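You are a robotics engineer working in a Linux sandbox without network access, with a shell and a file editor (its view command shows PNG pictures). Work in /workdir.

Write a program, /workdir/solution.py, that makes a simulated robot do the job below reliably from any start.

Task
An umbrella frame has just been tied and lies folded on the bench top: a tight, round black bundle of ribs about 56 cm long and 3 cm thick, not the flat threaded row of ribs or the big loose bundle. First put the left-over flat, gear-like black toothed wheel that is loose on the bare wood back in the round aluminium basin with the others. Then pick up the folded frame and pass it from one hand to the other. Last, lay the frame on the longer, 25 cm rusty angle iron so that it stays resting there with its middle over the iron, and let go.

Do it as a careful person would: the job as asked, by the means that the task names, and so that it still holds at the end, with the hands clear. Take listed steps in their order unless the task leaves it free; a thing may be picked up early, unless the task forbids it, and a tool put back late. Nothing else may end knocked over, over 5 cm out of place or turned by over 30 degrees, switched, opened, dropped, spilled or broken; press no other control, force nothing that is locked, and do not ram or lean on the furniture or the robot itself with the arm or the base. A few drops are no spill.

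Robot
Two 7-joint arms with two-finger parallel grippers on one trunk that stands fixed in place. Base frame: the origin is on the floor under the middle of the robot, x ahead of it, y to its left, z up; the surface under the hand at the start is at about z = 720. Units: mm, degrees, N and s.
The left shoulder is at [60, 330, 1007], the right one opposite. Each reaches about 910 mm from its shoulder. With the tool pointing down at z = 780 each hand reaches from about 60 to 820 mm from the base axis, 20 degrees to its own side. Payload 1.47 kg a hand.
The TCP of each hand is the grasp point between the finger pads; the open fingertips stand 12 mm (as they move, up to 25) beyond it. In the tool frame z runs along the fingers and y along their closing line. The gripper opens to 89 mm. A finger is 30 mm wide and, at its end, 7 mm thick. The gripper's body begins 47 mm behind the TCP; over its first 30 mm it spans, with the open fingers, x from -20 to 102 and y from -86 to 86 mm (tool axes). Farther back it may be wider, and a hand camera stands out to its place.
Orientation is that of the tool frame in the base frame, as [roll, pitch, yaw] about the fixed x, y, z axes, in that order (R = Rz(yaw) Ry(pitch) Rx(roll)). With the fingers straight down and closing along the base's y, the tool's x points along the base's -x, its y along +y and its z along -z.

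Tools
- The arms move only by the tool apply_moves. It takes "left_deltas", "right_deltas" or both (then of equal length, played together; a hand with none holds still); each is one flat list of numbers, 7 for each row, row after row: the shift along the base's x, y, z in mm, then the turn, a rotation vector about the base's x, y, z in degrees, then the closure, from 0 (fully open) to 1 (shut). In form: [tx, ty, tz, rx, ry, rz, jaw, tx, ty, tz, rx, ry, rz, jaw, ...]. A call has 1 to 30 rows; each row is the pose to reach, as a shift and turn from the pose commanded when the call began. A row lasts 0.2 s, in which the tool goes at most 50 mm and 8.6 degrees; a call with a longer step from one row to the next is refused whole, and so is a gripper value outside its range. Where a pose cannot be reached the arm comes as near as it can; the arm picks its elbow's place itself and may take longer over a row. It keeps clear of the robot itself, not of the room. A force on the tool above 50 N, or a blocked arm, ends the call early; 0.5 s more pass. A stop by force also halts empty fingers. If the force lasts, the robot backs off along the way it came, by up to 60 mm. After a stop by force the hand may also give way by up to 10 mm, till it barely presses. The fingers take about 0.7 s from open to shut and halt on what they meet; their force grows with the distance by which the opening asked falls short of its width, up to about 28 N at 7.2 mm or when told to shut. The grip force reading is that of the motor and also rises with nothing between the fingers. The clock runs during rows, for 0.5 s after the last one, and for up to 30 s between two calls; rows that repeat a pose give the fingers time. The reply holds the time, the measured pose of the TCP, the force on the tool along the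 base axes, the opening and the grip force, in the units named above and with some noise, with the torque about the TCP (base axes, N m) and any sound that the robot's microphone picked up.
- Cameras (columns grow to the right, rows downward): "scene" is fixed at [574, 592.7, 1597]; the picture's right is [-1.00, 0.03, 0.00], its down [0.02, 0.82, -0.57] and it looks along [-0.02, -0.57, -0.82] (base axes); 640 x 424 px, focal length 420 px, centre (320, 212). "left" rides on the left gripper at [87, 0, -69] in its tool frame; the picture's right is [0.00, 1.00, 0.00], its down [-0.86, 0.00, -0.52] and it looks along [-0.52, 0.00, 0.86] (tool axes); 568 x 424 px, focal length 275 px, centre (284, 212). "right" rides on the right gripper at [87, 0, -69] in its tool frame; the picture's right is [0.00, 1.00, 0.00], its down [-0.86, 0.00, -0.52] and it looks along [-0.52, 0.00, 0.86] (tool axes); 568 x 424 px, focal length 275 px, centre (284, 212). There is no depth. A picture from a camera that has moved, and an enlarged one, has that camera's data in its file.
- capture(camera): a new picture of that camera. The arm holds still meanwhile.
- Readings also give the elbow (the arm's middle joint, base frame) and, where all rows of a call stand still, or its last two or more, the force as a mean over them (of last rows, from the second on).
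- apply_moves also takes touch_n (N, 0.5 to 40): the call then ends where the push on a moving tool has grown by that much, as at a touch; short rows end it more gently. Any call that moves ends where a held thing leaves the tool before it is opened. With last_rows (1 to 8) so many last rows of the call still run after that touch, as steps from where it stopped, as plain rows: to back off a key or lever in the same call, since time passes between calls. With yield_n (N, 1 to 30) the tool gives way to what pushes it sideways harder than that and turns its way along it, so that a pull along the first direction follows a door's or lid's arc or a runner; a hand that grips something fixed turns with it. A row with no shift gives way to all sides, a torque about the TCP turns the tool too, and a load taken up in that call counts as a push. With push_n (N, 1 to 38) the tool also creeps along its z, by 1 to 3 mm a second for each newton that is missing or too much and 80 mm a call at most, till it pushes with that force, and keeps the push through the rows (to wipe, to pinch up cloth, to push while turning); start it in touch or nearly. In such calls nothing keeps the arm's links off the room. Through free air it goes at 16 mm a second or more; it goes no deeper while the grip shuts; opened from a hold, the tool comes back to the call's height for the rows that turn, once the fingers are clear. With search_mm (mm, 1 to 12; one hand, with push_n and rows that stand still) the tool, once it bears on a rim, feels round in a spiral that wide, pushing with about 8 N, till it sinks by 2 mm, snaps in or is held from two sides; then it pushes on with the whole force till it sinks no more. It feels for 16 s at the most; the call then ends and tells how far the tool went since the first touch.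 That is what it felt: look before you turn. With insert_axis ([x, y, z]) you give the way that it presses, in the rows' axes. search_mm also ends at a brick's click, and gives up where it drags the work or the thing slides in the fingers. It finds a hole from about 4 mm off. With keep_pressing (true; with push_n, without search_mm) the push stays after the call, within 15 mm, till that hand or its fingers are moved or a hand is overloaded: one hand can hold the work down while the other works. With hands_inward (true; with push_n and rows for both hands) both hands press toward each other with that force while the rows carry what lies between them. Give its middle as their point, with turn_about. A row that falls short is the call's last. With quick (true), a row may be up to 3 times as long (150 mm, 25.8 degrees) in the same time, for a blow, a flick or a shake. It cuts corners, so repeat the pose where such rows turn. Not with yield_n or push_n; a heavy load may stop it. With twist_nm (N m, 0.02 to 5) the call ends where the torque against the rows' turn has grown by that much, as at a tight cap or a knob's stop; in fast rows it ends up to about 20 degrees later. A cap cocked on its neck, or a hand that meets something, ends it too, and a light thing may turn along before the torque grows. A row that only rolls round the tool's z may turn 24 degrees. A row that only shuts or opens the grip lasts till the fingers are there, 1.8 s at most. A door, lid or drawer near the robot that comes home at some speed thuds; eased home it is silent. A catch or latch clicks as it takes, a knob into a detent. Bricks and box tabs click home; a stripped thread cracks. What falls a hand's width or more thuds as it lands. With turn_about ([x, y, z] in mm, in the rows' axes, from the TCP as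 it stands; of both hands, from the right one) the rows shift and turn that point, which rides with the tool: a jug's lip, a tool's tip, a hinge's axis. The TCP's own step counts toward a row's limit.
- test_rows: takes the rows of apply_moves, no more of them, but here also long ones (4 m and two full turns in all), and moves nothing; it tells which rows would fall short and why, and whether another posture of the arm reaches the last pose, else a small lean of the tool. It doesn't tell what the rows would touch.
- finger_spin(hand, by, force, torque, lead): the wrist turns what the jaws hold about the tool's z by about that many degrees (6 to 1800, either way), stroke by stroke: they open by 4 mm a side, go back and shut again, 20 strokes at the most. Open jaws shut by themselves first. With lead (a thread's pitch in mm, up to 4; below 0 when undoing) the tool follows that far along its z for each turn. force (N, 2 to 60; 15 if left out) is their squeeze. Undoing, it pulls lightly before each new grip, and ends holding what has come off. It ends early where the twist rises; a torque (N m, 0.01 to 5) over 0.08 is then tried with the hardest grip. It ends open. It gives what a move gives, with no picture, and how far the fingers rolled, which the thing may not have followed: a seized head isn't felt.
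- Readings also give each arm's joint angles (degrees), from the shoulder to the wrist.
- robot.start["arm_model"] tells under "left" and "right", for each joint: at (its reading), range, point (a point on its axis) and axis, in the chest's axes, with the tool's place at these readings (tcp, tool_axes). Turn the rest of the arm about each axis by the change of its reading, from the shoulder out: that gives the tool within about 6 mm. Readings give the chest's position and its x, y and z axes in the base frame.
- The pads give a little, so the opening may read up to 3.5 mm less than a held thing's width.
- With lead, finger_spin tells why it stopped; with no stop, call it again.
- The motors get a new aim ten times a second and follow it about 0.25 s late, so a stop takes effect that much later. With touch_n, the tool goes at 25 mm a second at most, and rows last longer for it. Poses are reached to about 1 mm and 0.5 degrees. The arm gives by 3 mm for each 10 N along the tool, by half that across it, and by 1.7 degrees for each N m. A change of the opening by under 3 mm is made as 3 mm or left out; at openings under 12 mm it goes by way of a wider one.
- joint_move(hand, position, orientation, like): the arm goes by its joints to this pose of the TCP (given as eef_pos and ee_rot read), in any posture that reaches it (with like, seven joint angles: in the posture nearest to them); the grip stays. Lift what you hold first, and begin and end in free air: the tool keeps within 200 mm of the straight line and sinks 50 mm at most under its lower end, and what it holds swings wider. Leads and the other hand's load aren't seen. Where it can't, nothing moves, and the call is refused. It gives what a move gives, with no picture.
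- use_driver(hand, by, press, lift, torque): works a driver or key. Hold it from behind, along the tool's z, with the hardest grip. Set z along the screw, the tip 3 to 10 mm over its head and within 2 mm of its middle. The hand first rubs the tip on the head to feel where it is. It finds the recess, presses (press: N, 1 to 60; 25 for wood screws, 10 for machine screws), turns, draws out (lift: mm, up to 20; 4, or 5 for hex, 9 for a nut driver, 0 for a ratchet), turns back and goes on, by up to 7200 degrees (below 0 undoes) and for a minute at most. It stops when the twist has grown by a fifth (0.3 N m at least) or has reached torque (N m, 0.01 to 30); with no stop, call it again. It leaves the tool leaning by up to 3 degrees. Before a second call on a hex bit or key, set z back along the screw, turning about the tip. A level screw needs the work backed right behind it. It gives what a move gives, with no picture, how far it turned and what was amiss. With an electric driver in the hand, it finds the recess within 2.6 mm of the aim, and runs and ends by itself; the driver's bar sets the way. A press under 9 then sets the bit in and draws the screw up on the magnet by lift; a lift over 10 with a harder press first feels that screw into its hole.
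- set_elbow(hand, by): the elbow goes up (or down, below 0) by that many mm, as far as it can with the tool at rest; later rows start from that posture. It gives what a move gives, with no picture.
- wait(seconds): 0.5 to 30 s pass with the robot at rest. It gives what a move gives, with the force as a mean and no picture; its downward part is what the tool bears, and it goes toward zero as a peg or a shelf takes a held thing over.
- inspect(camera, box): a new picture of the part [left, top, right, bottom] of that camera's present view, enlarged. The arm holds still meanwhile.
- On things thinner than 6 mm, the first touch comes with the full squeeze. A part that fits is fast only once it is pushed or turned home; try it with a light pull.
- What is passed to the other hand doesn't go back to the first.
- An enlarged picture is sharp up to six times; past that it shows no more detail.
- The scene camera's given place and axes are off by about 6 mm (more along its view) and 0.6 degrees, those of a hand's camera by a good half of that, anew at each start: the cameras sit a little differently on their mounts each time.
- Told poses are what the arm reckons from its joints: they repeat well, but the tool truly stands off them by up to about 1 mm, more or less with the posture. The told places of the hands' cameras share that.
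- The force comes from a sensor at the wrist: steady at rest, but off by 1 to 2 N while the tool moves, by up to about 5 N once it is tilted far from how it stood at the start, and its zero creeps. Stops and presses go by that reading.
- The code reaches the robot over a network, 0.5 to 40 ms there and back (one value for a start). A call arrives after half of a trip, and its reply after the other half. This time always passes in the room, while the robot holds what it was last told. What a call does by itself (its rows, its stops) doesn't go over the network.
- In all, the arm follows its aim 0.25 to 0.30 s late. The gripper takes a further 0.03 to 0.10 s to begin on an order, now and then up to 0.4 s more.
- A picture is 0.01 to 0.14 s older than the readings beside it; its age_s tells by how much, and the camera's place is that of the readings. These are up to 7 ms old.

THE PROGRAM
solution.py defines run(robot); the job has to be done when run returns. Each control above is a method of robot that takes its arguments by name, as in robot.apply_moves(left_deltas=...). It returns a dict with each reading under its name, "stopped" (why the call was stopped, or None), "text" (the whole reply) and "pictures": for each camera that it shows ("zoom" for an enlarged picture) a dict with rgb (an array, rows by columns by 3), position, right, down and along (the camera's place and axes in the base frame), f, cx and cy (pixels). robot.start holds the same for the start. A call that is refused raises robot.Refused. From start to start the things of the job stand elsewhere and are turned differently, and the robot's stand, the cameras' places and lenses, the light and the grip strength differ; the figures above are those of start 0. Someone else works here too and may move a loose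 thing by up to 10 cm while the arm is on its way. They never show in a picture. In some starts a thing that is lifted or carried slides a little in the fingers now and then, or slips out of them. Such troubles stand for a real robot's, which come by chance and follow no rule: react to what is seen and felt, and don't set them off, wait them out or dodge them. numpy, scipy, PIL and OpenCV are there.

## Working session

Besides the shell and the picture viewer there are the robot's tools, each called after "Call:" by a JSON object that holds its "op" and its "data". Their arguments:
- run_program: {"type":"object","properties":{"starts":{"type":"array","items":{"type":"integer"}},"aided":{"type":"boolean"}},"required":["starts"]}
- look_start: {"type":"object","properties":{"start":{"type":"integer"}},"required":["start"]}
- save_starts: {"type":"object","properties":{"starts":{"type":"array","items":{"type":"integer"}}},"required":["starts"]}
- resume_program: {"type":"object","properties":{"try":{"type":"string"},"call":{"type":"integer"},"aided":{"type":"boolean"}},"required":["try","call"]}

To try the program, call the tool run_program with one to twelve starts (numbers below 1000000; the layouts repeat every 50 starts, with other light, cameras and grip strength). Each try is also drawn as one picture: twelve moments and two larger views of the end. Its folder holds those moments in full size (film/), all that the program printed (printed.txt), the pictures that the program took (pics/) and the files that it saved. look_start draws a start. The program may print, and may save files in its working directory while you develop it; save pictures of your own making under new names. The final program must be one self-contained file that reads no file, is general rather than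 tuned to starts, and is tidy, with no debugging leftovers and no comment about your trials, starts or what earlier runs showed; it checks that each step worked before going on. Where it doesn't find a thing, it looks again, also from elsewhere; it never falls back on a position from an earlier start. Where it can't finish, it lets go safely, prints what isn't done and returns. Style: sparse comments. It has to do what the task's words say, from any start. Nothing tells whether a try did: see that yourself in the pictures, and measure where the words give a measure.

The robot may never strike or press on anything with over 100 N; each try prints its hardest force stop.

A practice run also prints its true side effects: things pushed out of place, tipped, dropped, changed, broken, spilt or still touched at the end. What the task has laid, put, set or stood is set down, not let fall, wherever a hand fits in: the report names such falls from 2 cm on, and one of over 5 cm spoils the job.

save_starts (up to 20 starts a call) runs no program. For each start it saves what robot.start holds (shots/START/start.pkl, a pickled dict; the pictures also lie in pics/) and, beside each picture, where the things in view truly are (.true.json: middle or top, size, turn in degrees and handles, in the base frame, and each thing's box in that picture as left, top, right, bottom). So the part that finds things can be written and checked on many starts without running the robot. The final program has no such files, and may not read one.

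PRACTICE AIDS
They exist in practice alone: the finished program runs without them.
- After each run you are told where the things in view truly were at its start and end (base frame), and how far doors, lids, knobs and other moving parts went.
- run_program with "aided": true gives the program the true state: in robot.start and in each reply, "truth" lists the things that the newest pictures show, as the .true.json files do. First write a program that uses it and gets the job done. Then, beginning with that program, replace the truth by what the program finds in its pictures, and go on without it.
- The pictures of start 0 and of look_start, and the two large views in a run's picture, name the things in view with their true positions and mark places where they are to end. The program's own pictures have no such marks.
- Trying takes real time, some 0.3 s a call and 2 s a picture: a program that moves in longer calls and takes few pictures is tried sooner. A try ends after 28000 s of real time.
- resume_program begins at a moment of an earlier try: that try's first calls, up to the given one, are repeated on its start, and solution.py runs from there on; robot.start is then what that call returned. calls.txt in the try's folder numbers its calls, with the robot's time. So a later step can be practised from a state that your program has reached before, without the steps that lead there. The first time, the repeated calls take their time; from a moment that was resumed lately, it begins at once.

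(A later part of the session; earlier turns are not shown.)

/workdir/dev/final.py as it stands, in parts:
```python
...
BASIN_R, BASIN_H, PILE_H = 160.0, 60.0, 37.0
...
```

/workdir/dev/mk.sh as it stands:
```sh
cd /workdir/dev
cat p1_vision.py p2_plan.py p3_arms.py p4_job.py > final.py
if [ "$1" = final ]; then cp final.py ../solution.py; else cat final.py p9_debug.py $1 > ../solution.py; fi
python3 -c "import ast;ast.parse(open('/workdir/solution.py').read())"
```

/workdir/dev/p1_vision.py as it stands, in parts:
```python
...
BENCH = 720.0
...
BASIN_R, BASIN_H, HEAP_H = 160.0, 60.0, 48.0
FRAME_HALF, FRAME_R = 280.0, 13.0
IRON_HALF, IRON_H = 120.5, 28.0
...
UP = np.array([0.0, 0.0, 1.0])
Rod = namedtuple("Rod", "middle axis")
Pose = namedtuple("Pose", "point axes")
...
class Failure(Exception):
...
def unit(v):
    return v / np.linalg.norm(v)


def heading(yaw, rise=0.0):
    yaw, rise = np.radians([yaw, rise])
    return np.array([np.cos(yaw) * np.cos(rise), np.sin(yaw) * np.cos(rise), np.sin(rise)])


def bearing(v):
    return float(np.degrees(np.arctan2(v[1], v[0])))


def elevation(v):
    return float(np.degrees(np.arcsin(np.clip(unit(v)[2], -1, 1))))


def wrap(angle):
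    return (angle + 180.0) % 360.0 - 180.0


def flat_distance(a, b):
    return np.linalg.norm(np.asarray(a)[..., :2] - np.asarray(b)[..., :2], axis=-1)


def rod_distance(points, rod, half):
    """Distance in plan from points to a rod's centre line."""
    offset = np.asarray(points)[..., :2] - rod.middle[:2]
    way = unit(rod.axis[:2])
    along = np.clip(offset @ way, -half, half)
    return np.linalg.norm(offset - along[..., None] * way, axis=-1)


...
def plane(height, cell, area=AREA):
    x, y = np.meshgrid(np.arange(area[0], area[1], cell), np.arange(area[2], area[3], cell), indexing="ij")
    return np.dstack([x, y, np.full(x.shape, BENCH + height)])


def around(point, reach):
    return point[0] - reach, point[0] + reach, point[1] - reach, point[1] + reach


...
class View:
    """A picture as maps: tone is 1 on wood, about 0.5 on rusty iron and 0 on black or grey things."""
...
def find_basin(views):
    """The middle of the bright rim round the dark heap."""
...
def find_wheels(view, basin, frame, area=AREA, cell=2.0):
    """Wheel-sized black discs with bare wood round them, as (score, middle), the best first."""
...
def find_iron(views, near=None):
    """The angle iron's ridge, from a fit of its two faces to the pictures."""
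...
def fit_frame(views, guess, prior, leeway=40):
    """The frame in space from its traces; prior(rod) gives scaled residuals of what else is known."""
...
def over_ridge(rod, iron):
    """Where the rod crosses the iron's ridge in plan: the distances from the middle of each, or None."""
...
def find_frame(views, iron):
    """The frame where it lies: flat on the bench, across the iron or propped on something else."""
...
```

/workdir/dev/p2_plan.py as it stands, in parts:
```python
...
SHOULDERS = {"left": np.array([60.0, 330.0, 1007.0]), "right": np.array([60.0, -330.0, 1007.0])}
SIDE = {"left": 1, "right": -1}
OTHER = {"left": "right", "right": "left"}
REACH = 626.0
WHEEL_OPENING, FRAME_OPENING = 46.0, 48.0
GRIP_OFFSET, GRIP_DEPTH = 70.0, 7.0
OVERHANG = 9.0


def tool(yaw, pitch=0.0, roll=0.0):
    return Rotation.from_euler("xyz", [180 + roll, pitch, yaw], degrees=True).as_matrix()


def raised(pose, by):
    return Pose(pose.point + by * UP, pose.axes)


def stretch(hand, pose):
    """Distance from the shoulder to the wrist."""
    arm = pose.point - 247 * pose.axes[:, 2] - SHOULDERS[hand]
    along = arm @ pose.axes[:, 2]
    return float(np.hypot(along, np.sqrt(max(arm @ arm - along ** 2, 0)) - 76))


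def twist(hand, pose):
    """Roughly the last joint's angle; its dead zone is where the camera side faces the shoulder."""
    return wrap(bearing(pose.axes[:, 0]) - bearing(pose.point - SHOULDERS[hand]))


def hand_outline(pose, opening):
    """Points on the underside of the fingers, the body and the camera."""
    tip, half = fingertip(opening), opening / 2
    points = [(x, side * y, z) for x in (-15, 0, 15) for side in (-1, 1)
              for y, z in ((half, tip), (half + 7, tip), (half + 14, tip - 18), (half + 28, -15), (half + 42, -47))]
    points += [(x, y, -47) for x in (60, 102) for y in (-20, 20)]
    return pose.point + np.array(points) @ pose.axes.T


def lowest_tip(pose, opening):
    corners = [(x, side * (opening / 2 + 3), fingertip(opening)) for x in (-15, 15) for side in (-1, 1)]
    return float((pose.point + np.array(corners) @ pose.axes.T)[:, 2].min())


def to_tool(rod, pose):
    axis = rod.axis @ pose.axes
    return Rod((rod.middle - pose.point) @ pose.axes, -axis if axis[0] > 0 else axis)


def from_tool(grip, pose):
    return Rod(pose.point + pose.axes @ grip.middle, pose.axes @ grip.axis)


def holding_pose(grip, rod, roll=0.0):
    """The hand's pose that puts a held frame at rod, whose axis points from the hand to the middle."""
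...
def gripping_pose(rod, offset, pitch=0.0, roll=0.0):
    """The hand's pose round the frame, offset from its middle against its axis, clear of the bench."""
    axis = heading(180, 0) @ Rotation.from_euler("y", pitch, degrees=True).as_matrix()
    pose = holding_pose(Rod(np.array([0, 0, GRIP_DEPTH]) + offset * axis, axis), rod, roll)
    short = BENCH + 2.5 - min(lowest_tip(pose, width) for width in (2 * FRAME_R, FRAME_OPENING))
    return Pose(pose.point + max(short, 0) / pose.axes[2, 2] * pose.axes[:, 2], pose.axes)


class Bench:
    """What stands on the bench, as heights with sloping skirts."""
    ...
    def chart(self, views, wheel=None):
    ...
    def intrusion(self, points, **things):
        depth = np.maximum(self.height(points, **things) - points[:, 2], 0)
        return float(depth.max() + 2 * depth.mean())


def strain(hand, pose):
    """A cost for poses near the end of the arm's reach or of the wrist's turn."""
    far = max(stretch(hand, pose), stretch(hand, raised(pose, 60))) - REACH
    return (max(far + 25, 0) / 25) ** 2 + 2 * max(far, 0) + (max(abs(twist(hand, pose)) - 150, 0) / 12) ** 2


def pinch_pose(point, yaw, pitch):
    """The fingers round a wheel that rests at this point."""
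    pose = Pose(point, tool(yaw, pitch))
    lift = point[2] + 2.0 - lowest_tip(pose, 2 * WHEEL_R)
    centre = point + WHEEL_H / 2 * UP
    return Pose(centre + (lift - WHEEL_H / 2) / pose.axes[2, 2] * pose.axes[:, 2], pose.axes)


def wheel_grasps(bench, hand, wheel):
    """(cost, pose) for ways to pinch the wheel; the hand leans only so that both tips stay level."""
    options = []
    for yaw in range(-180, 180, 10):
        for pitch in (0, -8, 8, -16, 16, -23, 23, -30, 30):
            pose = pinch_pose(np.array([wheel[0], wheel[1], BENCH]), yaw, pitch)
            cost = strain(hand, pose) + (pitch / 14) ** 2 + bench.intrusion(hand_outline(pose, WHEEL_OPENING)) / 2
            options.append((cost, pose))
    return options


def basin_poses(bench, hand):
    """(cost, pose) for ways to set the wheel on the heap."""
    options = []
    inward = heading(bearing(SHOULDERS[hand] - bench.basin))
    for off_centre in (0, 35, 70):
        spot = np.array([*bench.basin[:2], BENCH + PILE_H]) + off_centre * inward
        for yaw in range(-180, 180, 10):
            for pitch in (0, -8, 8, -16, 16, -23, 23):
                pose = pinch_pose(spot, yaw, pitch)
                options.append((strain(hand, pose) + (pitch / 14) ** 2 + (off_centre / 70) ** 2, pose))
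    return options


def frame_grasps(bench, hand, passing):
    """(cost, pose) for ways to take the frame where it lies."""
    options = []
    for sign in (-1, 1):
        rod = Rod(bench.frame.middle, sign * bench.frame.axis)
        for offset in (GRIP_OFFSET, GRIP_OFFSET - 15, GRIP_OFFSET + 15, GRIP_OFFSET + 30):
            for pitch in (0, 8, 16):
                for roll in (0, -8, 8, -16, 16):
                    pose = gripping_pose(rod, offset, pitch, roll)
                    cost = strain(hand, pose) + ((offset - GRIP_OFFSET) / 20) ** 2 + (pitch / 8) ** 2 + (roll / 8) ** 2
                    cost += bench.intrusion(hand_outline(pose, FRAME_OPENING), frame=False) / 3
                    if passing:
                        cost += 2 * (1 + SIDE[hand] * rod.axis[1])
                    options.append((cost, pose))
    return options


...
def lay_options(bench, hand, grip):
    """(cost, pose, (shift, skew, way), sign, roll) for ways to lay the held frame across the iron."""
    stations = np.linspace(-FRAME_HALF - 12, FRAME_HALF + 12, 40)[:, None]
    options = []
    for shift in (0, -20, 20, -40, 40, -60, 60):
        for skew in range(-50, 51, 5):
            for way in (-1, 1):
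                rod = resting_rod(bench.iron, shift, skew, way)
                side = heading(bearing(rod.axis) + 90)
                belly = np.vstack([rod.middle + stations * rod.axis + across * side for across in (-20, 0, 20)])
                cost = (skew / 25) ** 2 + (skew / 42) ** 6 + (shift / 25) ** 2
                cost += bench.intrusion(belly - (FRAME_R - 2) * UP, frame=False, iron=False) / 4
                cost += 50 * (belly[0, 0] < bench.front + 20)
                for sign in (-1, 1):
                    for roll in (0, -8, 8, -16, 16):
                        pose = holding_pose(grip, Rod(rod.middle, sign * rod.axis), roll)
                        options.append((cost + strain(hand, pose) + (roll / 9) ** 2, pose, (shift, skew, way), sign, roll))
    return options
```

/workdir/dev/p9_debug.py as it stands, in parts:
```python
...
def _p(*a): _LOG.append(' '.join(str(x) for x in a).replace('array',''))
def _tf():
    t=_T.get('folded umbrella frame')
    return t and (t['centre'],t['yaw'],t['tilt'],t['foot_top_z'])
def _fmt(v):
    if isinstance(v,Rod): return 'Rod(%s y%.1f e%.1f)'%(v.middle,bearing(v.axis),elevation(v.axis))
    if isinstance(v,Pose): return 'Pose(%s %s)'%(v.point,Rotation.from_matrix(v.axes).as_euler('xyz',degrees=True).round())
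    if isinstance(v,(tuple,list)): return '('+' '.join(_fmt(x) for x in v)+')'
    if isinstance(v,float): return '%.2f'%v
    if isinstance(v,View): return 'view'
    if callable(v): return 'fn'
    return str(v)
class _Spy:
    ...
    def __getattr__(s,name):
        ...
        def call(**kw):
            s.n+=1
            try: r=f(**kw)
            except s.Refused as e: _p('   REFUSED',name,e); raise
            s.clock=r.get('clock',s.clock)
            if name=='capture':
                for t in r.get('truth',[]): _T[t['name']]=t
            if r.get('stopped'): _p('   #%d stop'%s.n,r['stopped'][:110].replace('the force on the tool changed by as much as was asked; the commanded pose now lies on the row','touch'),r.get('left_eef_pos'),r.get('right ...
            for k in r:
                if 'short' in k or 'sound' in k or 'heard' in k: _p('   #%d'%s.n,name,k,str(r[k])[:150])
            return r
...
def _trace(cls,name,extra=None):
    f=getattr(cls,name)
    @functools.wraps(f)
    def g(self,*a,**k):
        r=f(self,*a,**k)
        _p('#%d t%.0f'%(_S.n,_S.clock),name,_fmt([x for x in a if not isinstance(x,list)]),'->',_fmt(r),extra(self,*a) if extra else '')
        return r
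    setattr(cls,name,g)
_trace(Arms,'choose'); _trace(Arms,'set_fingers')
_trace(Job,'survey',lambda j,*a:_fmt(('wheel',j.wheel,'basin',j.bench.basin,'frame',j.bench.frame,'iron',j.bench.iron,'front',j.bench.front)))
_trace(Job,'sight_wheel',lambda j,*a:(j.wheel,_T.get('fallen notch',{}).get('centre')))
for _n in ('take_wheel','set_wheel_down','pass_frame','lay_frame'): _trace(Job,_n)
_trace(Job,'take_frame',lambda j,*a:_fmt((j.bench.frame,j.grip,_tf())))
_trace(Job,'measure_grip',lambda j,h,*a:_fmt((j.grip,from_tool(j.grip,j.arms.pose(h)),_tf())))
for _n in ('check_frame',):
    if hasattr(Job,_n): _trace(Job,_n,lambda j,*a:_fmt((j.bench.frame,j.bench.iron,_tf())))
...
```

View /workdir/dev/g0.png

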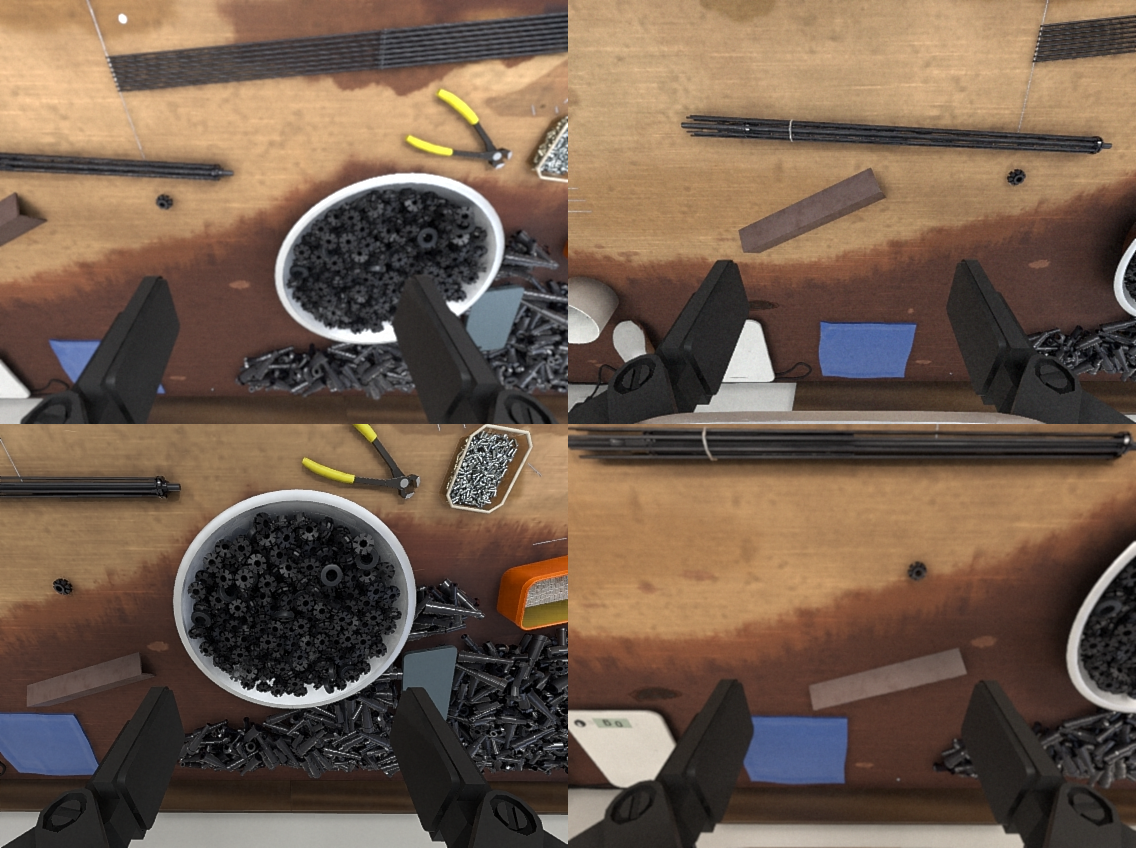

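```bash
cd /workdir/dev; python3 - <<'EOF'
s=open('p2_plan.py').read()
s=s.replace('''def hand_outline(pose, opening):''','''def lookout(hand, place):
    """A pose at this place with the camera looking ahead, as far as the wrist allows."""
    point = np.array(place, float)
    outward = bearing(point - SHOULDERS[hand])
    return Pose(point, tool(outward - SIDE[hand] * min(180 + SIDE[hand] * outward, 160)))


def hand_outline(pose, opening):''')
s=s.replace('''    for off_centre in (0, 35, 70):
        spot = np.array([*bench.basin[:2], BENCH + PILE_H]) + off_centre * inward
        for yaw in range(-180, 180, 10):
            for pitch in (0, -8, 8, -16, 16, -23, 23):
                pose = pinch_pose(spot, yaw, pitch)
                options.append((strain(hand, pose) + (pitch / 14) ** 2 + (off_centre / 70) ** 2, pose))
    return options
''','''    for off_centre in (0, 35, 65, 90):
        spot = np.array([*bench.basin[:2], BENCH + HEAP_H]) + off_centre * inward
        for yaw in range(-180, 180, 10):
            for pitch in LEANS:
                pose = pinch_pose(spot, yaw, pitch)
                options.append((strain(hand, pose) + (pitch / 14) ** 2 + (off_centre / 55) ** 2, pose))
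    return options


def relay_poses(bench, hand):
    """(cost, pose) for ways to set the wheel on a free spot that the other hand reaches too."""
    options = []
    for spot in plane(0, 30, (400, 650, -200, 100)).reshape(-1, 3):
        poses = {either: pinch_pose(spot, bearing(spot - SHOULDERS[either]) + 90, 0) for either in SIDE}
        cost = sum(strain(either, pose) + bench.intrusion(hand_outline(pose, 89)) for either, pose in poses.items())
        options.append((cost, poses[hand]))
    return options
''')
s=s.replace('for pitch in (0, -8, 8, -16, 16, -23, 23, -30, 30):','for pitch in LEANS:')
s=s.replace('OVERHANG = 9.0\n','OVERHANG = 9.0\nLEANS = (0, -8, 8, -16, 16, -23, 23, -30, 30)\n')
s=s.replace('''        for offset in (GRIP_OFFSET, GRIP_OFFSET - 15, GRIP_OFFSET + 15, GRIP_OFFSET + 30):''','''        for offset in GRIP_OFFSET + np.array([0, -15, 15, 35, 60, 90]):''')
s=s.replace('((offset - GRIP_OFFSET) / 20) ** 2','((offset - GRIP_OFFSET) / 22) ** 2')
s=s.replace('''    options = []
    for shift in (0, -20, 20, -40, 40, -60, 60):''','''    options = []
    for shift in (0, -25, 25, -50, 50):''')
s=s.replace('''                        options.append((cost + strain(hand, pose) + (roll / 9) ** 2, pose, (shift, skew, way), sign, roll))
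''','''                        effort = strain(hand, pose) + (roll / 9) ** 2 + max(BENCH + 3 - lowest_tip(pose, 2 * FRAME_R), 0)
                        options.append((cost + effort, pose, (shift, skew, way), sign, roll))
''')
s=s.replace('''    return options


def resting_rod''','''    return options


def watching_poses(hand, rod, working):
    """(cost, pose) for places from which a free hand sees the frame from the side, well off the working arm."""
    options = []
    shoulder = SHOULDERS[OTHER[hand]]
    arm = Rod((shoulder + working) / 2, working - shoulder)
    for point in plane(360, 50, (300, 700, -300, 350)).reshape(-1, 3):
        if rod_distance(point, arm, flat_distance(shoulder, working) / 2) < 300 or (point - working)[1] * SIDE[hand] < 100:
            continue
        sight = rod.middle - point
        aslant = abs(np.cross(rod.axis, sight)[2])
        for swing in (-25, 0, 25):
            pose = Pose(point, tool(bearing(-sight) + swing, np.clip(62 + elevation(sight), -5, 20)))
            options.append((strain(hand, pose) + np.linalg.norm(sight) / 100 - min(aslant, 330) / 60 + abs(swing) / 25, pose))
    return options


def resting_rod''')
open('p2_plan.py','w').write(s)
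EOF
cat > p3_arms.py <<'EOF'


# ---------------------------------------------------------------- moving

TRAVEL = BENCH + 170


class Arms:
    def __init__(self, robot):
        self.robot = robot
        self.state = dict(robot.start)
        self.jaw = {hand: 1 - min(self.width(hand) / 89, 1) for hand in SIDE}
        self.first_poses = {hand: self.pose(hand) for hand in SIDE}
        self.wood = {}

    def look(self, camera):
        picture = self.robot.capture(camera=camera)["pictures"][camera]
        view = View(picture, (*self.pose(camera), self.width(camera)) if camera in SIDE else None, self.wood.get(camera))
        self.wood[camera] = view.wood
        return view

    def pose(self, hand):
        axes = Rotation.from_euler("xyz", self.state[hand + "_ee_rot"], degrees=True).as_matrix()
        return Pose(np.array(self.state[hand + "_eef_pos"], float), axes)

    def width(self, hand):
        return self.state[hand + "_grip_width"]

    def is_at(self, hand, goal):
        pose = self.pose(hand)
        turn = Rotation.from_matrix(pose.axes @ goal.axes.T).magnitude()
        return np.linalg.norm(pose.point - goal.point) < 4 and np.degrees(turn) < 2.5

    def posture(self, hand, pose):
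        """Joint angles for the pose with the elbow upright, or None if there are none."""
        model = self.robot.start["arm_model"][hand]
        centres, axes = np.array(model["point"]) + self.robot.start["chest position"], np.array(model["axis"])

        def misfit(angles):
            point, frame = self.first_poses[hand]
            turns = Rotation.from_rotvec(axes * (angles - model["at"])[:, None], degrees=True).as_matrix()
            for centre, turn in zip(centres[::-1], turns[::-1]):
                point, frame = centre + turn @ (point - centre), turn @ frame
            return [*(point - pose.point), *200 * (frame - pose.axes).ravel(), angles[2] / 20]

        low, high = np.array(model["range"]).T + [[3], [-3]]
        seed = [-SIDE[hand] * bearing(pose.point - SHOULDERS[hand]), 20, 0, 100, 0, 60, SIDE[hand] * twist(hand, pose)]
        fit = least_squares(misfit, np.clip(seed, low + 1, high - 1), bounds=(low, high), max_nfev=40)
        return [float(angle) for angle in fit.x] if np.linalg.norm(fit.fun) < 2 else None

    def yaw(self, hand):
        """The tool's yaw, counted on through full turns as the last joint has it."""
        pose = self.pose(hand)
        guess = bearing(pose.point - SHOULDERS[hand]) + SIDE[hand] * self.state[hand + "_joint angles"][6]
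        return guess + wrap(bearing(pose.axes[:, 0]) - guess)

    @staticmethod
    def yaw_for(hand, pose, start):
        """The pose's yaw within the wrist's range; in the dead zone, on the side nearer to start."""
        centre, angle = bearing(pose.point - SHOULDERS[hand]), twist(hand, pose)
        return min((centre + angle + turn for turn in (-360, 0, 360) if abs(angle + turn) <= 188),
                   key=lambda yaw: abs(yaw - start))

    def turn_to(self, hand, pose):
        return abs(self.yaw_for(hand, pose, self.yaw(hand)) - self.yaw(hand))

    def path(self, hand, goals, step, turn):
        """Poses a row apart through the goals, eased at both ends of each leg."""
        here, yaw, poses = self.pose(hand), self.yaw(hand), []
        for goal in goals:
            angles = []
            for pose, pose_yaw in ((here, yaw), (goal, self.yaw_for(hand, goal, yaw))):
                roll, pitch, _ = Rotation.from_matrix(pose.axes).as_euler("xyz", degrees=True)
                angles.append(np.array([pose_yaw, pitch, wrap(roll - 180)]))
            change = angles[1] - angles[0]
            rows = max(np.linalg.norm(goal.point - here.point) / step, np.abs(change).sum() / turn)
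            speeds = np.ones(int(np.ceil(rows)) + 1)
            speeds[[0, -1]] = 0.5
            for part in np.cumsum(speeds) / speeds.sum():
                poses.append(Pose(here.point + part * (goal.point - here.point), tool(*(angles[0] + part * change))))
            here, yaw = goal, angles[1][0]
        return poses

    def rows(self, hand, poses):
        here, rows, last = self.pose(hand), [], np.zeros(3)
        for pose in poses:
            turn = Rotation.from_matrix(pose.axes @ here.axes.T).as_rotvec(degrees=True)
            if np.linalg.norm(turn - last) > 180:
                turn = turn - 360 * unit(turn)
            rows += [*(pose.point - here.point), *turn, self.jaw[hand]]
            last = turn
        return {hand + "_deltas": [float(value) for value in rows]}

    def can_follow(self, hand, goals):
        reply = self.robot.test_rows(**self.rows(hand, self.path(hand, goals, 250, 40)[:30]))
        return not any("fall short" in key for key in reply)

    def follow(self, hand, poses, **limits):
        """False if something stopped the hand on its way."""
        for first in range(0, len(poses), 30):
            self.state.update(self.robot.apply_moves(**self.rows(hand, poses[first:first + 30]), **limits))
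            if self.state["stopped"]:
                return False
        return True

    def move(self, hand, *goals, opening=None, step=40.0, turn=7.5):
        if opening is not None:
            self.jaw[hand] = 1 - opening / 89
        return self.follow(hand, self.path(hand, goals, step, turn)) and self.is_at(hand, goals[-1])

    def feel(self, hand, goal, force, step=4.0):
        """Goes slowly toward the goal and stops at a touch."""
        self.follow(hand, self.path(hand, [goal], step, 2), touch_n=force)

    def set_fingers(self, hand, opening):
        self.jaw[hand] = 1 - opening / 89
        self.state.update(self.robot.apply_moves(**{hand + "_deltas": [0, 0, 0, 0, 0, 0, self.jaw[hand]] * 3}))

    def swing(self, hand, goal, opening=None):
        """Goes clear of the bench, then by the joints to a goal in free air, with the elbow upright."""
        here = self.pose(hand)
        if here.point[2] < TRAVEL - 5:
            self.move(hand, aloft(hand, here))
        angles = self.posture(hand, goal)
        orientation = Rotation.from_matrix(goal.axes).as_euler("xyz", degrees=True)
        try:
            self.state.update(self.robot.joint_move(hand=hand, position=goal.point.tolist(),
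                                                    orientation=orientation.tolist(), **{"like": angles} if angles else {}))
        except self.robot.Refused:
            return self.move(hand, goal, opening=opening)
        if opening is not None and abs(self.width(hand) - opening) > 3:
            self.set_fingers(hand, opening)
        return self.is_at(hand, goal)

    def route(self, hand, goal, height):
        """Up, over at this height or more, and down."""
        here = self.pose(hand)
        if flat_distance(here.point, goal.point) < 20 and self.turn_to(hand, goal) < 15:
            return [goal]
        return [*(raised(pose, max(height - pose.point[2], 0)) for pose in (here, goal)), goal]

    def hover(self, hand, goal, opening=None):
        if flat_distance(self.pose(hand).point, goal.point) > 120 or self.turn_to(hand, goal) > 30:
            self.swing(hand, aloft(hand, goal))
            return self.move(hand, goal, opening=opening)
        return self.move(hand, *self.route(hand, goal, BENCH + 115), opening=opening)

    def choose(self, hand, options, route=None):
        """The cheapest of (cost, pose, ...) that the arm can take, along route(option) if that is given."""
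        options = sorted(options, key=lambda option: option[0])[:400]
        options.sort(key=lambda option: option[0] + self.turn_to(hand, option[1]) / 200)
        refused = []
        for option in options:
            pose = option[1]
            if any(abs(twist(hand, pose) - twist(hand, other)) < 8 and pose.axes[:, 2] @ other.axes[:, 2] > 0.995
                   and flat_distance(pose.point, other.point) < 20 for other in refused):
                continue
            if self.can_follow(hand, route(option)) if route else self.posture(hand, pose):
                return option
            refused.append(pose)
            if len(refused) == 20:
                break
        return None


def aloft(hand, pose):
    """The pose at travelling height, drawn in where that would overstretch the arm."""
    pose = raised(pose, max(TRAVEL - pose.point[2], 0))
    inward = heading(bearing(SHOULDERS[hand] - pose.point))
    return Pose(pose.point + max(stretch(hand, pose) - REACH + 10, 0) * inward, pose.axes)
EOF
cat > p4_job.py <<'EOF'


# ---------------------------------------------------------------- the job

HANDOVER = np.array([480.0, -150.0, BENCH + 105])
SURVEYS = [{"left": (360, 80, 1100), "right": (360, -340, 1100)}, {"left": (590, 150, 1050), "right": (610, -270, 1050)},
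           {"left": (520, -30, 1050), "right": (560, -480, 1050)}, {"left": (400, 330, 1100), "right": (400, -110, 1100)}]
POSTS = {hand: lookout(hand, SURVEYS[0][hand]) for hand in SIDE}
PARKING = {hand: lookout(hand, (350, 430 * SIDE[hand], 1050)) for hand in SIDE}


def same_height(known):
    def prior(rod):
        sign = np.sign(rod.axis @ known.axis)
        return [(rod.middle[2] - known.middle[2] + end * (sign * rod.axis[2] - known.axis[2])) / 2
                for end in (-FRAME_HALF, FRAME_HALF)]
    return prior


def between_pads(rod, pose):
    """The held frame in the tool's axes."""
    grip = to_tool(rod, pose)
    return Rod(grip.middle * [1, 0, 1], unit(grip.axis * [1, 0, 1]))


def pinch_point(grip):
    return grip.middle - grip.middle[0] / grip.axis[0] * grip.axis


def middle_over(rod, iron, margin):
    offset = rod.middle - iron.middle
    return abs(offset @ iron.axis) < IRON_HALF - 25 and abs(np.cross(iron.axis, offset)[2]) < margin


class Job:
    def __init__(self, robot):
        self.arms = Arms(robot)
        self.bench = Bench()
        self.wheel = self.lost_at = self.grip = None
        self.todo = ["the wheel is not in the basin", "the frame is not passed over", "the frame is not on the iron"]

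    def survey(self, wanted):
        """Looks over the bench from more and more places until wanted() holds."""
        arms, bench, views = self.arms, self.bench, []
        for number, places in enumerate(SURVEYS):
            for hand in sorted(SIDE, key=lambda hand: SIDE[hand] * (arms.pose(hand).point[1] - places[hand][1])):
                arms.swing(hand, lookout(hand, places[hand]), opening=89)
            views += [arms.look(hand) for hand in SIDE]
            if number == 0:
                continue
            basin = find_basin(views)
            bench.basin = bench.basin if basin is None else basin
            bench.iron = find_iron(views) or bench.iron and find_iron(views, bench.iron.middle)
            bench.frame = find_frame(views, bench.iron)
            if bench.basin is None:
                continue
            self.wheel = self.likely_wheel([found for view in views for found in find_wheels(view, bench.basin, bench.frame)])
            bench.chart(views, self.wheel)
            if wanted():
                return True
        return False

    # The wheel

    def likely_wheel(self, sightings):
        """The best sighting; a fainter one will do near the place where the wheel was lost."""
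        likely = [(score, middle) for score, middle in sightings
                  if score > (0.75 if self.lost_at is None or flat_distance(middle, self.lost_at) > 120 else 0.45)]
        return max(likely, key=lambda found: found[0], default=(0, None))[1]

    def holds_wheel(self, hand):
        return self.arms.jaw[hand] == 1 and 7 < self.arms.width(hand) < 30

    def return_wheel(self):
        arms, bench = self.arms, self.bench
        self.survey(lambda: self.wheel is not None and bench.frame and bench.iron)
        for _ in range(6):
            if self.wheel is None:
                raise Failure("no loose wheel or no basin in sight")
            hand = min(SIDE, key=lambda hand: 2 * min(option[0] for option in wheel_grasps(bench, hand, self.wheel))
                       + min(20, *(option[0] for option in basin_poses(bench, hand))))
            arms.swing(OTHER[hand], PARKING[OTHER[hand]])
            taken = self.take_wheel(hand)
            placed = taken and self.set_wheel_down(hand)
            self.lost_at = None if placed else arms.pose(hand).point
            self.survey(lambda: bench.frame and bench.iron and (placed or self.wheel is not None))
            if self.wheel is None and taken and (placed or flat_distance(self.lost_at, bench.basin) < BASIN_R + 30):
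                return
        raise Failure("the wheel could not be moved")

    def sight_wheel(self, hand):
        """Looks for the wheel under the hand, then from higher up."""
        for lift in (0, 110):
            if lift:
                self.arms.move(hand, raised(self.arms.pose(hand), lift))
            view = self.arms.look(hand)
            wheel = self.likely_wheel(find_wheels(view, self.bench.basin, self.bench.frame, around(self.wheel, 170), 1.0))
            if wheel is not None:
                self.wheel = wheel
                self.bench.chart([view], wheel)
                return True
        return False

    def take_wheel(self, hand):
        arms = self.arms
        for _ in range(6):
            aim = self.wheel
            option = arms.choose(hand, wheel_grasps(self.bench, hand, aim))
            if option is None:
                return False
            pose = option[1]
            arms.hover(hand, raised(pose, 45), WHEEL_OPENING)
            if not self.sight_wheel(hand):
                return False
            if flat_distance(aim, self.wheel) > 14 or not arms.is_at(hand, raised(pose, 45)):
                continue
            pose = Pose(pose.point + self.wheel - aim, pose.axes)
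            arms.move(hand, raised(pose, 20))
            arms.feel(hand, pose, 4)
            if arms.pose(hand).point[2] < pose.point[2] + 4:
                arms.set_fingers(hand, 0)
            arms.move(hand, raised(pose, 45), step=15)
            if self.holds_wheel(hand):
                return True
        return False

    def set_wheel_down(self, hand):
        """Sets the wheel on the heap or, failing that, where the other hand can get it; True for the heap."""
        arms, bench = self.arms, self.bench

        def route(option):
            return arms.route(hand, raised(option[1], 35), BENCH + 115)

        for _ in range(3):
            option = arms.choose(hand, basin_poses(bench, hand), route)
            if option is None:
                break
            arrived = arms.move(hand, *route(option), step=30)
            if not self.holds_wheel(hand):
                return False
            basin = find_basin([arms.look(hand), arms.look("scene")])
            if basin is not None and flat_distance(basin, bench.basin) > 25:
                bench.basin = basin
            elif arrived:
                return self.put_down(hand, 34)
        option = arms.choose(hand, relay_poses(bench, hand), route)
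        if option:
            arms.move(hand, *route(option), step=30)
        self.put_down(hand, 34)
        return False

    def put_down(self, hand, opening):
        """Lowers what the hand holds until it rests, lets go and draws back; False if it was gone before."""
        arms = self.arms
        here = arms.pose(hand)
        if arms.width(hand) > 7:
            arms.feel(hand, raised(here, BENCH - 2 - lowest_tip(here, arms.width(hand))), 2.5, step=2.5)
        held = arms.width(hand) > 7
        arms.set_fingers(hand, opening)
        here = arms.pose(hand)
        arms.move(hand, Pose(here.point - 45 * here.axes[:, 2], here.axes), step=12)
        return held

    # The frame

    def holds_frame(self, hand):
        return self.arms.jaw[hand] == 1 and 18 < self.arms.width(hand) < 34

    def take_frame(self, hand, passing):
        arms, bench, watcher = self.arms, self.bench, OTHER[hand]
        for _ in range(5):
            option = arms.choose(hand, frame_grasps(bench, hand, passing))
            if option is None:
                return False
            pose, aim = option[1], bench.frame
            self.watch(watcher, aim, pose.point)
            arms.hover(hand, raised(pose, 45), FRAME_OPENING)
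            views = [arms.look(hand), arms.look(watcher)]
            sighting = fit_frame(views, aim, same_height(aim), leeway=130)
            if sighting is None:
                return False
            bench.frame = sighting.rod
            before, now = to_tool(aim, pose), to_tool(bench.frame, pose)
            if np.linalg.norm(now.middle - before.middle) > 15 or now.axis @ before.axis < 0.995:
                continue
            if not arms.is_at(hand, raised(pose, 45)):
                continue
            now = to_tool((fit_frame(views[:1], bench.frame, same_height(aim), leeway=24) or sighting).rod, pose)
            turned = Rotation.from_rotvec([0, 0, np.arctan(now.axis[1] / now.axis[0])]).as_matrix()
            pose = Pose(pose.point + pinch_point(now)[1] * pose.axes[:, 1], pose.axes @ turned)
            arms.move(hand, raised(pose, 30))
            arms.feel(hand, pose, 4)
            if arms.pose(hand).point[2] < pose.point[2] + 4:
                arms.set_fingers(hand, 0)
            if self.holds_frame(hand):
                self.grip = between_pads(bench.frame, arms.pose(hand))
                return True
            arms.set_fingers(hand, FRAME_OPENING)
            arms.move(hand, raised(pose, 45))
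        return False

    def watch(self, hand, rod, working):
        option = self.arms.choose(hand, watching_poses(hand, rod, working))
        self.arms.swing(hand, option[1] if option else PARKING[hand], opening=89)

    def measure_grip(self, hand, view):
        """Updates how the frame lies in the hand from another camera's picture, and gives its place."""
        pose, grip = self.arms.pose(hand), self.grip

        def pinched(rod):
            held = to_tool(rod, pose)
            return [pinch_point(held)[1] / 2, held.axis[1] * 100, (pinch_point(held)[2] - pinch_point(grip)[2]) / 4]

        sighting = fit_frame([view], from_tool(grip, pose), pinched, leeway=90)
        if sighting:
            held = between_pads(sighting.rod, pose)
            slid = 0 if sighting.has_end else (grip.middle - held.middle) @ held.axis
            self.grip = Rod(held.middle + slid * held.axis, held.axis)
        return from_tool(self.grip, pose)

    def carrying(self, hand, rod, roll=0.0):
        """The way to take the held frame to rod; a wide turn is made level, over the open bench."""
        arms, height = self.arms, HANDOVER[2]
        here, goal = arms.pose(hand), holding_pose(self.grip, rod, roll)
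        now = from_tool(self.grip, here)
        if flat_distance(now.middle, rod.middle) < 20 and arms.turn_to(hand, goal) < 10:
            return [goal]
        spot = np.array([520.0, np.clip(rod.middle[1], -250, 250), height])
        turn = [holding_pose(self.grip, Rod(spot, heading(bearing(axis)))) for axis in (now.axis, rod.axis)]
        return [raised(here, max(height - now.middle[2], 0)), *(turn if arms.turn_to(hand, goal) > 30 else []),
                raised(goal, max(height - rod.middle[2], 0)), goal]

    def carry(self, hand, rod, roll=0.0):
        return self.arms.move(hand, *self.carrying(hand, rod, roll), step=25, turn=6) and self.holds_frame(hand)

    def pass_frame(self, giver):
        arms, taker = self.arms, OTHER[giver]
        toward = np.array([0.0, SIDE[taker], 0.0])
        arms.swing(taker, POSTS[taker])
        for _ in range(4):
            self.carry(giver, Rod(HANDOVER, toward))
            if not self.holds_frame(giver):
                return False
            rod = self.measure_grip(giver, arms.look(taker))
            if abs(elevation(rod.axis)) > 6:
                continue
            pose = gripping_pose(Rod(rod.middle, -rod.axis), max(GRIP_OFFSET, 2 * GRIP_OFFSET + self.grip.middle[0]))
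            arms.swing(taker, Pose(pose.point + 120 * toward + 140 * UP, pose.axes))
            if arms.move(taker, raised(pose, 50), opening=FRAME_OPENING + 12) and self.holds_frame(giver):
                arms.feel(taker, pose, 3, step=5)
                if arms.is_at(taker, pose):
                    arms.set_fingers(taker, 0)
            if self.holds_frame(taker) and self.holds_frame(giver):
                self.grip = between_pads(rod, arms.pose(taker))
                arms.set_fingers(giver, FRAME_OPENING + 12)
                passed, here = self.holds_frame(taker), arms.pose(giver)
                arms.move(giver, raised(here, 60), Pose(here.point - 150 * toward + 200 * UP, here.axes))
                return passed
            if self.holds_frame(taker):
                self.grip = between_pads(rod, arms.pose(taker))
                arms.move(giver, raised(arms.pose(giver), 60), opening=FRAME_OPENING + 12)
                return True
            arms.set_fingers(taker, FRAME_OPENING + 12)
            arms.move(taker, raised(pose, 50), Pose(pose.point + 120 * toward + 140 * UP, pose.axes))
            arms.swing(taker, POSTS[taker], opening=89)
        return False

    def hand_over(self):
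        """Gets the frame into the hand that is better placed to lay it, by way of the other."""
        bench = self.bench
        for _ in range(5):
            if not (bench.frame and bench.iron):
                raise Failure("no frame or no iron in sight")
            taker = min(SIDE, key=lambda hand: flat_distance(SHOULDERS[hand], bench.iron.middle))
            if self.take_frame(OTHER[taker], True) and self.pass_frame(OTHER[taker]):
                return taker
            self.let_go()
            self.survey(lambda: bench.frame and bench.iron)
        raise Failure("the frame could not be passed")

    def lay_frame(self, hand):
        arms, bench, watcher = self.arms, self.bench, OTHER[hand]

        def laid(option, lift):
            rest = resting_rod(bench.iron, *option[2])
            return Rod(rest.middle + lift * UP, option[3] * rest.axis), option[4]

        for _ in range(5):
            if not self.holds_frame(hand):
                return
            option = arms.choose(hand, lay_options(bench, hand, self.grip), lambda option: self.carrying(hand, *laid(option, 35)))
            if option is None:
                raise Failure("the iron is out of reach")
            aim = bench.iron
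            self.watch(watcher, laid(option, 0)[0], option[1].point)
            if not self.carry(hand, *laid(option, 35)):
                continue
            views = [arms.look(watcher), arms.look(hand)]
            self.measure_grip(hand, views[0])
            iron = find_iron(views, aim.middle) or aim
            bench.iron = Rod(iron.middle, iron.axis * np.sign(iron.axis @ aim.axis))
            if flat_distance(iron.middle, aim.middle) > 20 or bench.iron.axis @ aim.axis < 0.99:
                continue
            pose = holding_pose(self.grip, *laid(option, 0))
            if not (arms.move(hand, raised(pose, 15), step=15, turn=3) and self.holds_frame(hand)):
                continue
            arms.feel(hand, raised(pose, -12), 2.5, step=2)
            if not self.holds_frame(hand):
                return
            rod = self.measure_grip(hand, arms.look(watcher))
            if middle_over(rod, bench.iron, 18) and abs(rod.middle[2] - laid(option, 0)[0].middle[2]) < 12:
                arms.set_fingers(hand, 40)
                here = arms.pose(hand)
                arms.move(hand, Pose(here.point - 45 * here.axes[:, 2], here.axes), step=12)
                return
            arms.move(hand, raised(arms.pose(hand), 35), step=15)

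    def frame_rests(self):
        frame, iron = self.bench.frame, self.bench.iron
        return over_ridge(frame, iron) and middle_over(frame, iron, 22) and abs(frame.axis @ iron.axis) < 0.87

    def rest_frame(self, hand):
        """From here on only the receiving hand touches the frame."""
        bench = self.bench
        for _ in range(5):
            if self.holds_frame(hand) or self.take_frame(hand, False):
                self.lay_frame(hand)
            self.let_go()
            if not self.survey(lambda: bench.frame and bench.iron):
                raise Failure("no frame or no iron in sight")
            if self.frame_rests():
                return
        raise Failure("the frame does not stay on the iron")

    def let_go(self):
        """Sets down whatever a hand still holds."""
        for hand in SIDE:
            if self.arms.jaw[hand] == 1:
                if self.grip is not None and self.holds_frame(hand):
                    axis = from_tool(self.grip, self.arms.pose(hand)).axis
                    self.carry(hand, Rod(HANDOVER, np.array([0.0, np.copysign(1, axis[1]), 0.0])))
                self.put_down(hand, 40)

    def run(self):
        self.return_wheel()
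        self.todo.pop(0)
        taker = self.hand_over()
        self.todo.pop(0)
        self.rest_frame(taker)


def run(robot):
    job = Job(robot)
    try:
        job.run()
    except (Failure, robot.Refused) as trouble:
        print(f"Stopped ({trouble}): {'; '.join(job.todo)}.")
        job.let_go()
EOF
python3 - <<'EOF'
s=open('p9_debug.py').read()
s=s.replace("_trace(Arms,'choose'); _trace(Arms,'set_fingers')","""_trace(Arms,'choose'); _trace(Arms,'set_fingers',lambda a,h,*_:a.width(h))
_trace(Arms,'hover',lambda a,h,*_:np.array(a.state[h+'_joint angles']).round())
_trace(Job,'carry',lambda j,h,*_:(np.array(j.arms.state[h+'_joint angles']).round(),j.arms.width(h)))
_sw=Arms.swing
def _swing(self,hand,goal,opening=None):
    r=_sw(self,hand,goal,opening)
    if not r or abs(self.state[hand+'_joint angles'][2])>25: _p('#%d'%_S.n,'swing',hand,_fmt(goal),r,np.array(self.state[hand+'_joint angles']).round())
    return r
Arms.swing=_swing""")
s=s.replace("for _n in ('check_frame',):","for _n in ('frame_rests',):")
s=s.replace("'pass_frame','lay_frame')","'pass_frame','lay_frame','put_down')")
s=s.replace("_fmt((j.grip,from_tool(j.grip,j.arms.pose(h)),_tf()))","_fmt((j.grip,_tf()))")
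s=s.replace("r['stopped'][:110].replace('the force on the tool changed by as much as was asked; the commanded pose now lies on the row','touch')","('touch' if 'as much as was asked' in r['stopped'] else r['stopped'][:160])")
open('p9_debug.py','w').write(s)
EOF
sh mk.sh
```

```text
(no output)
```

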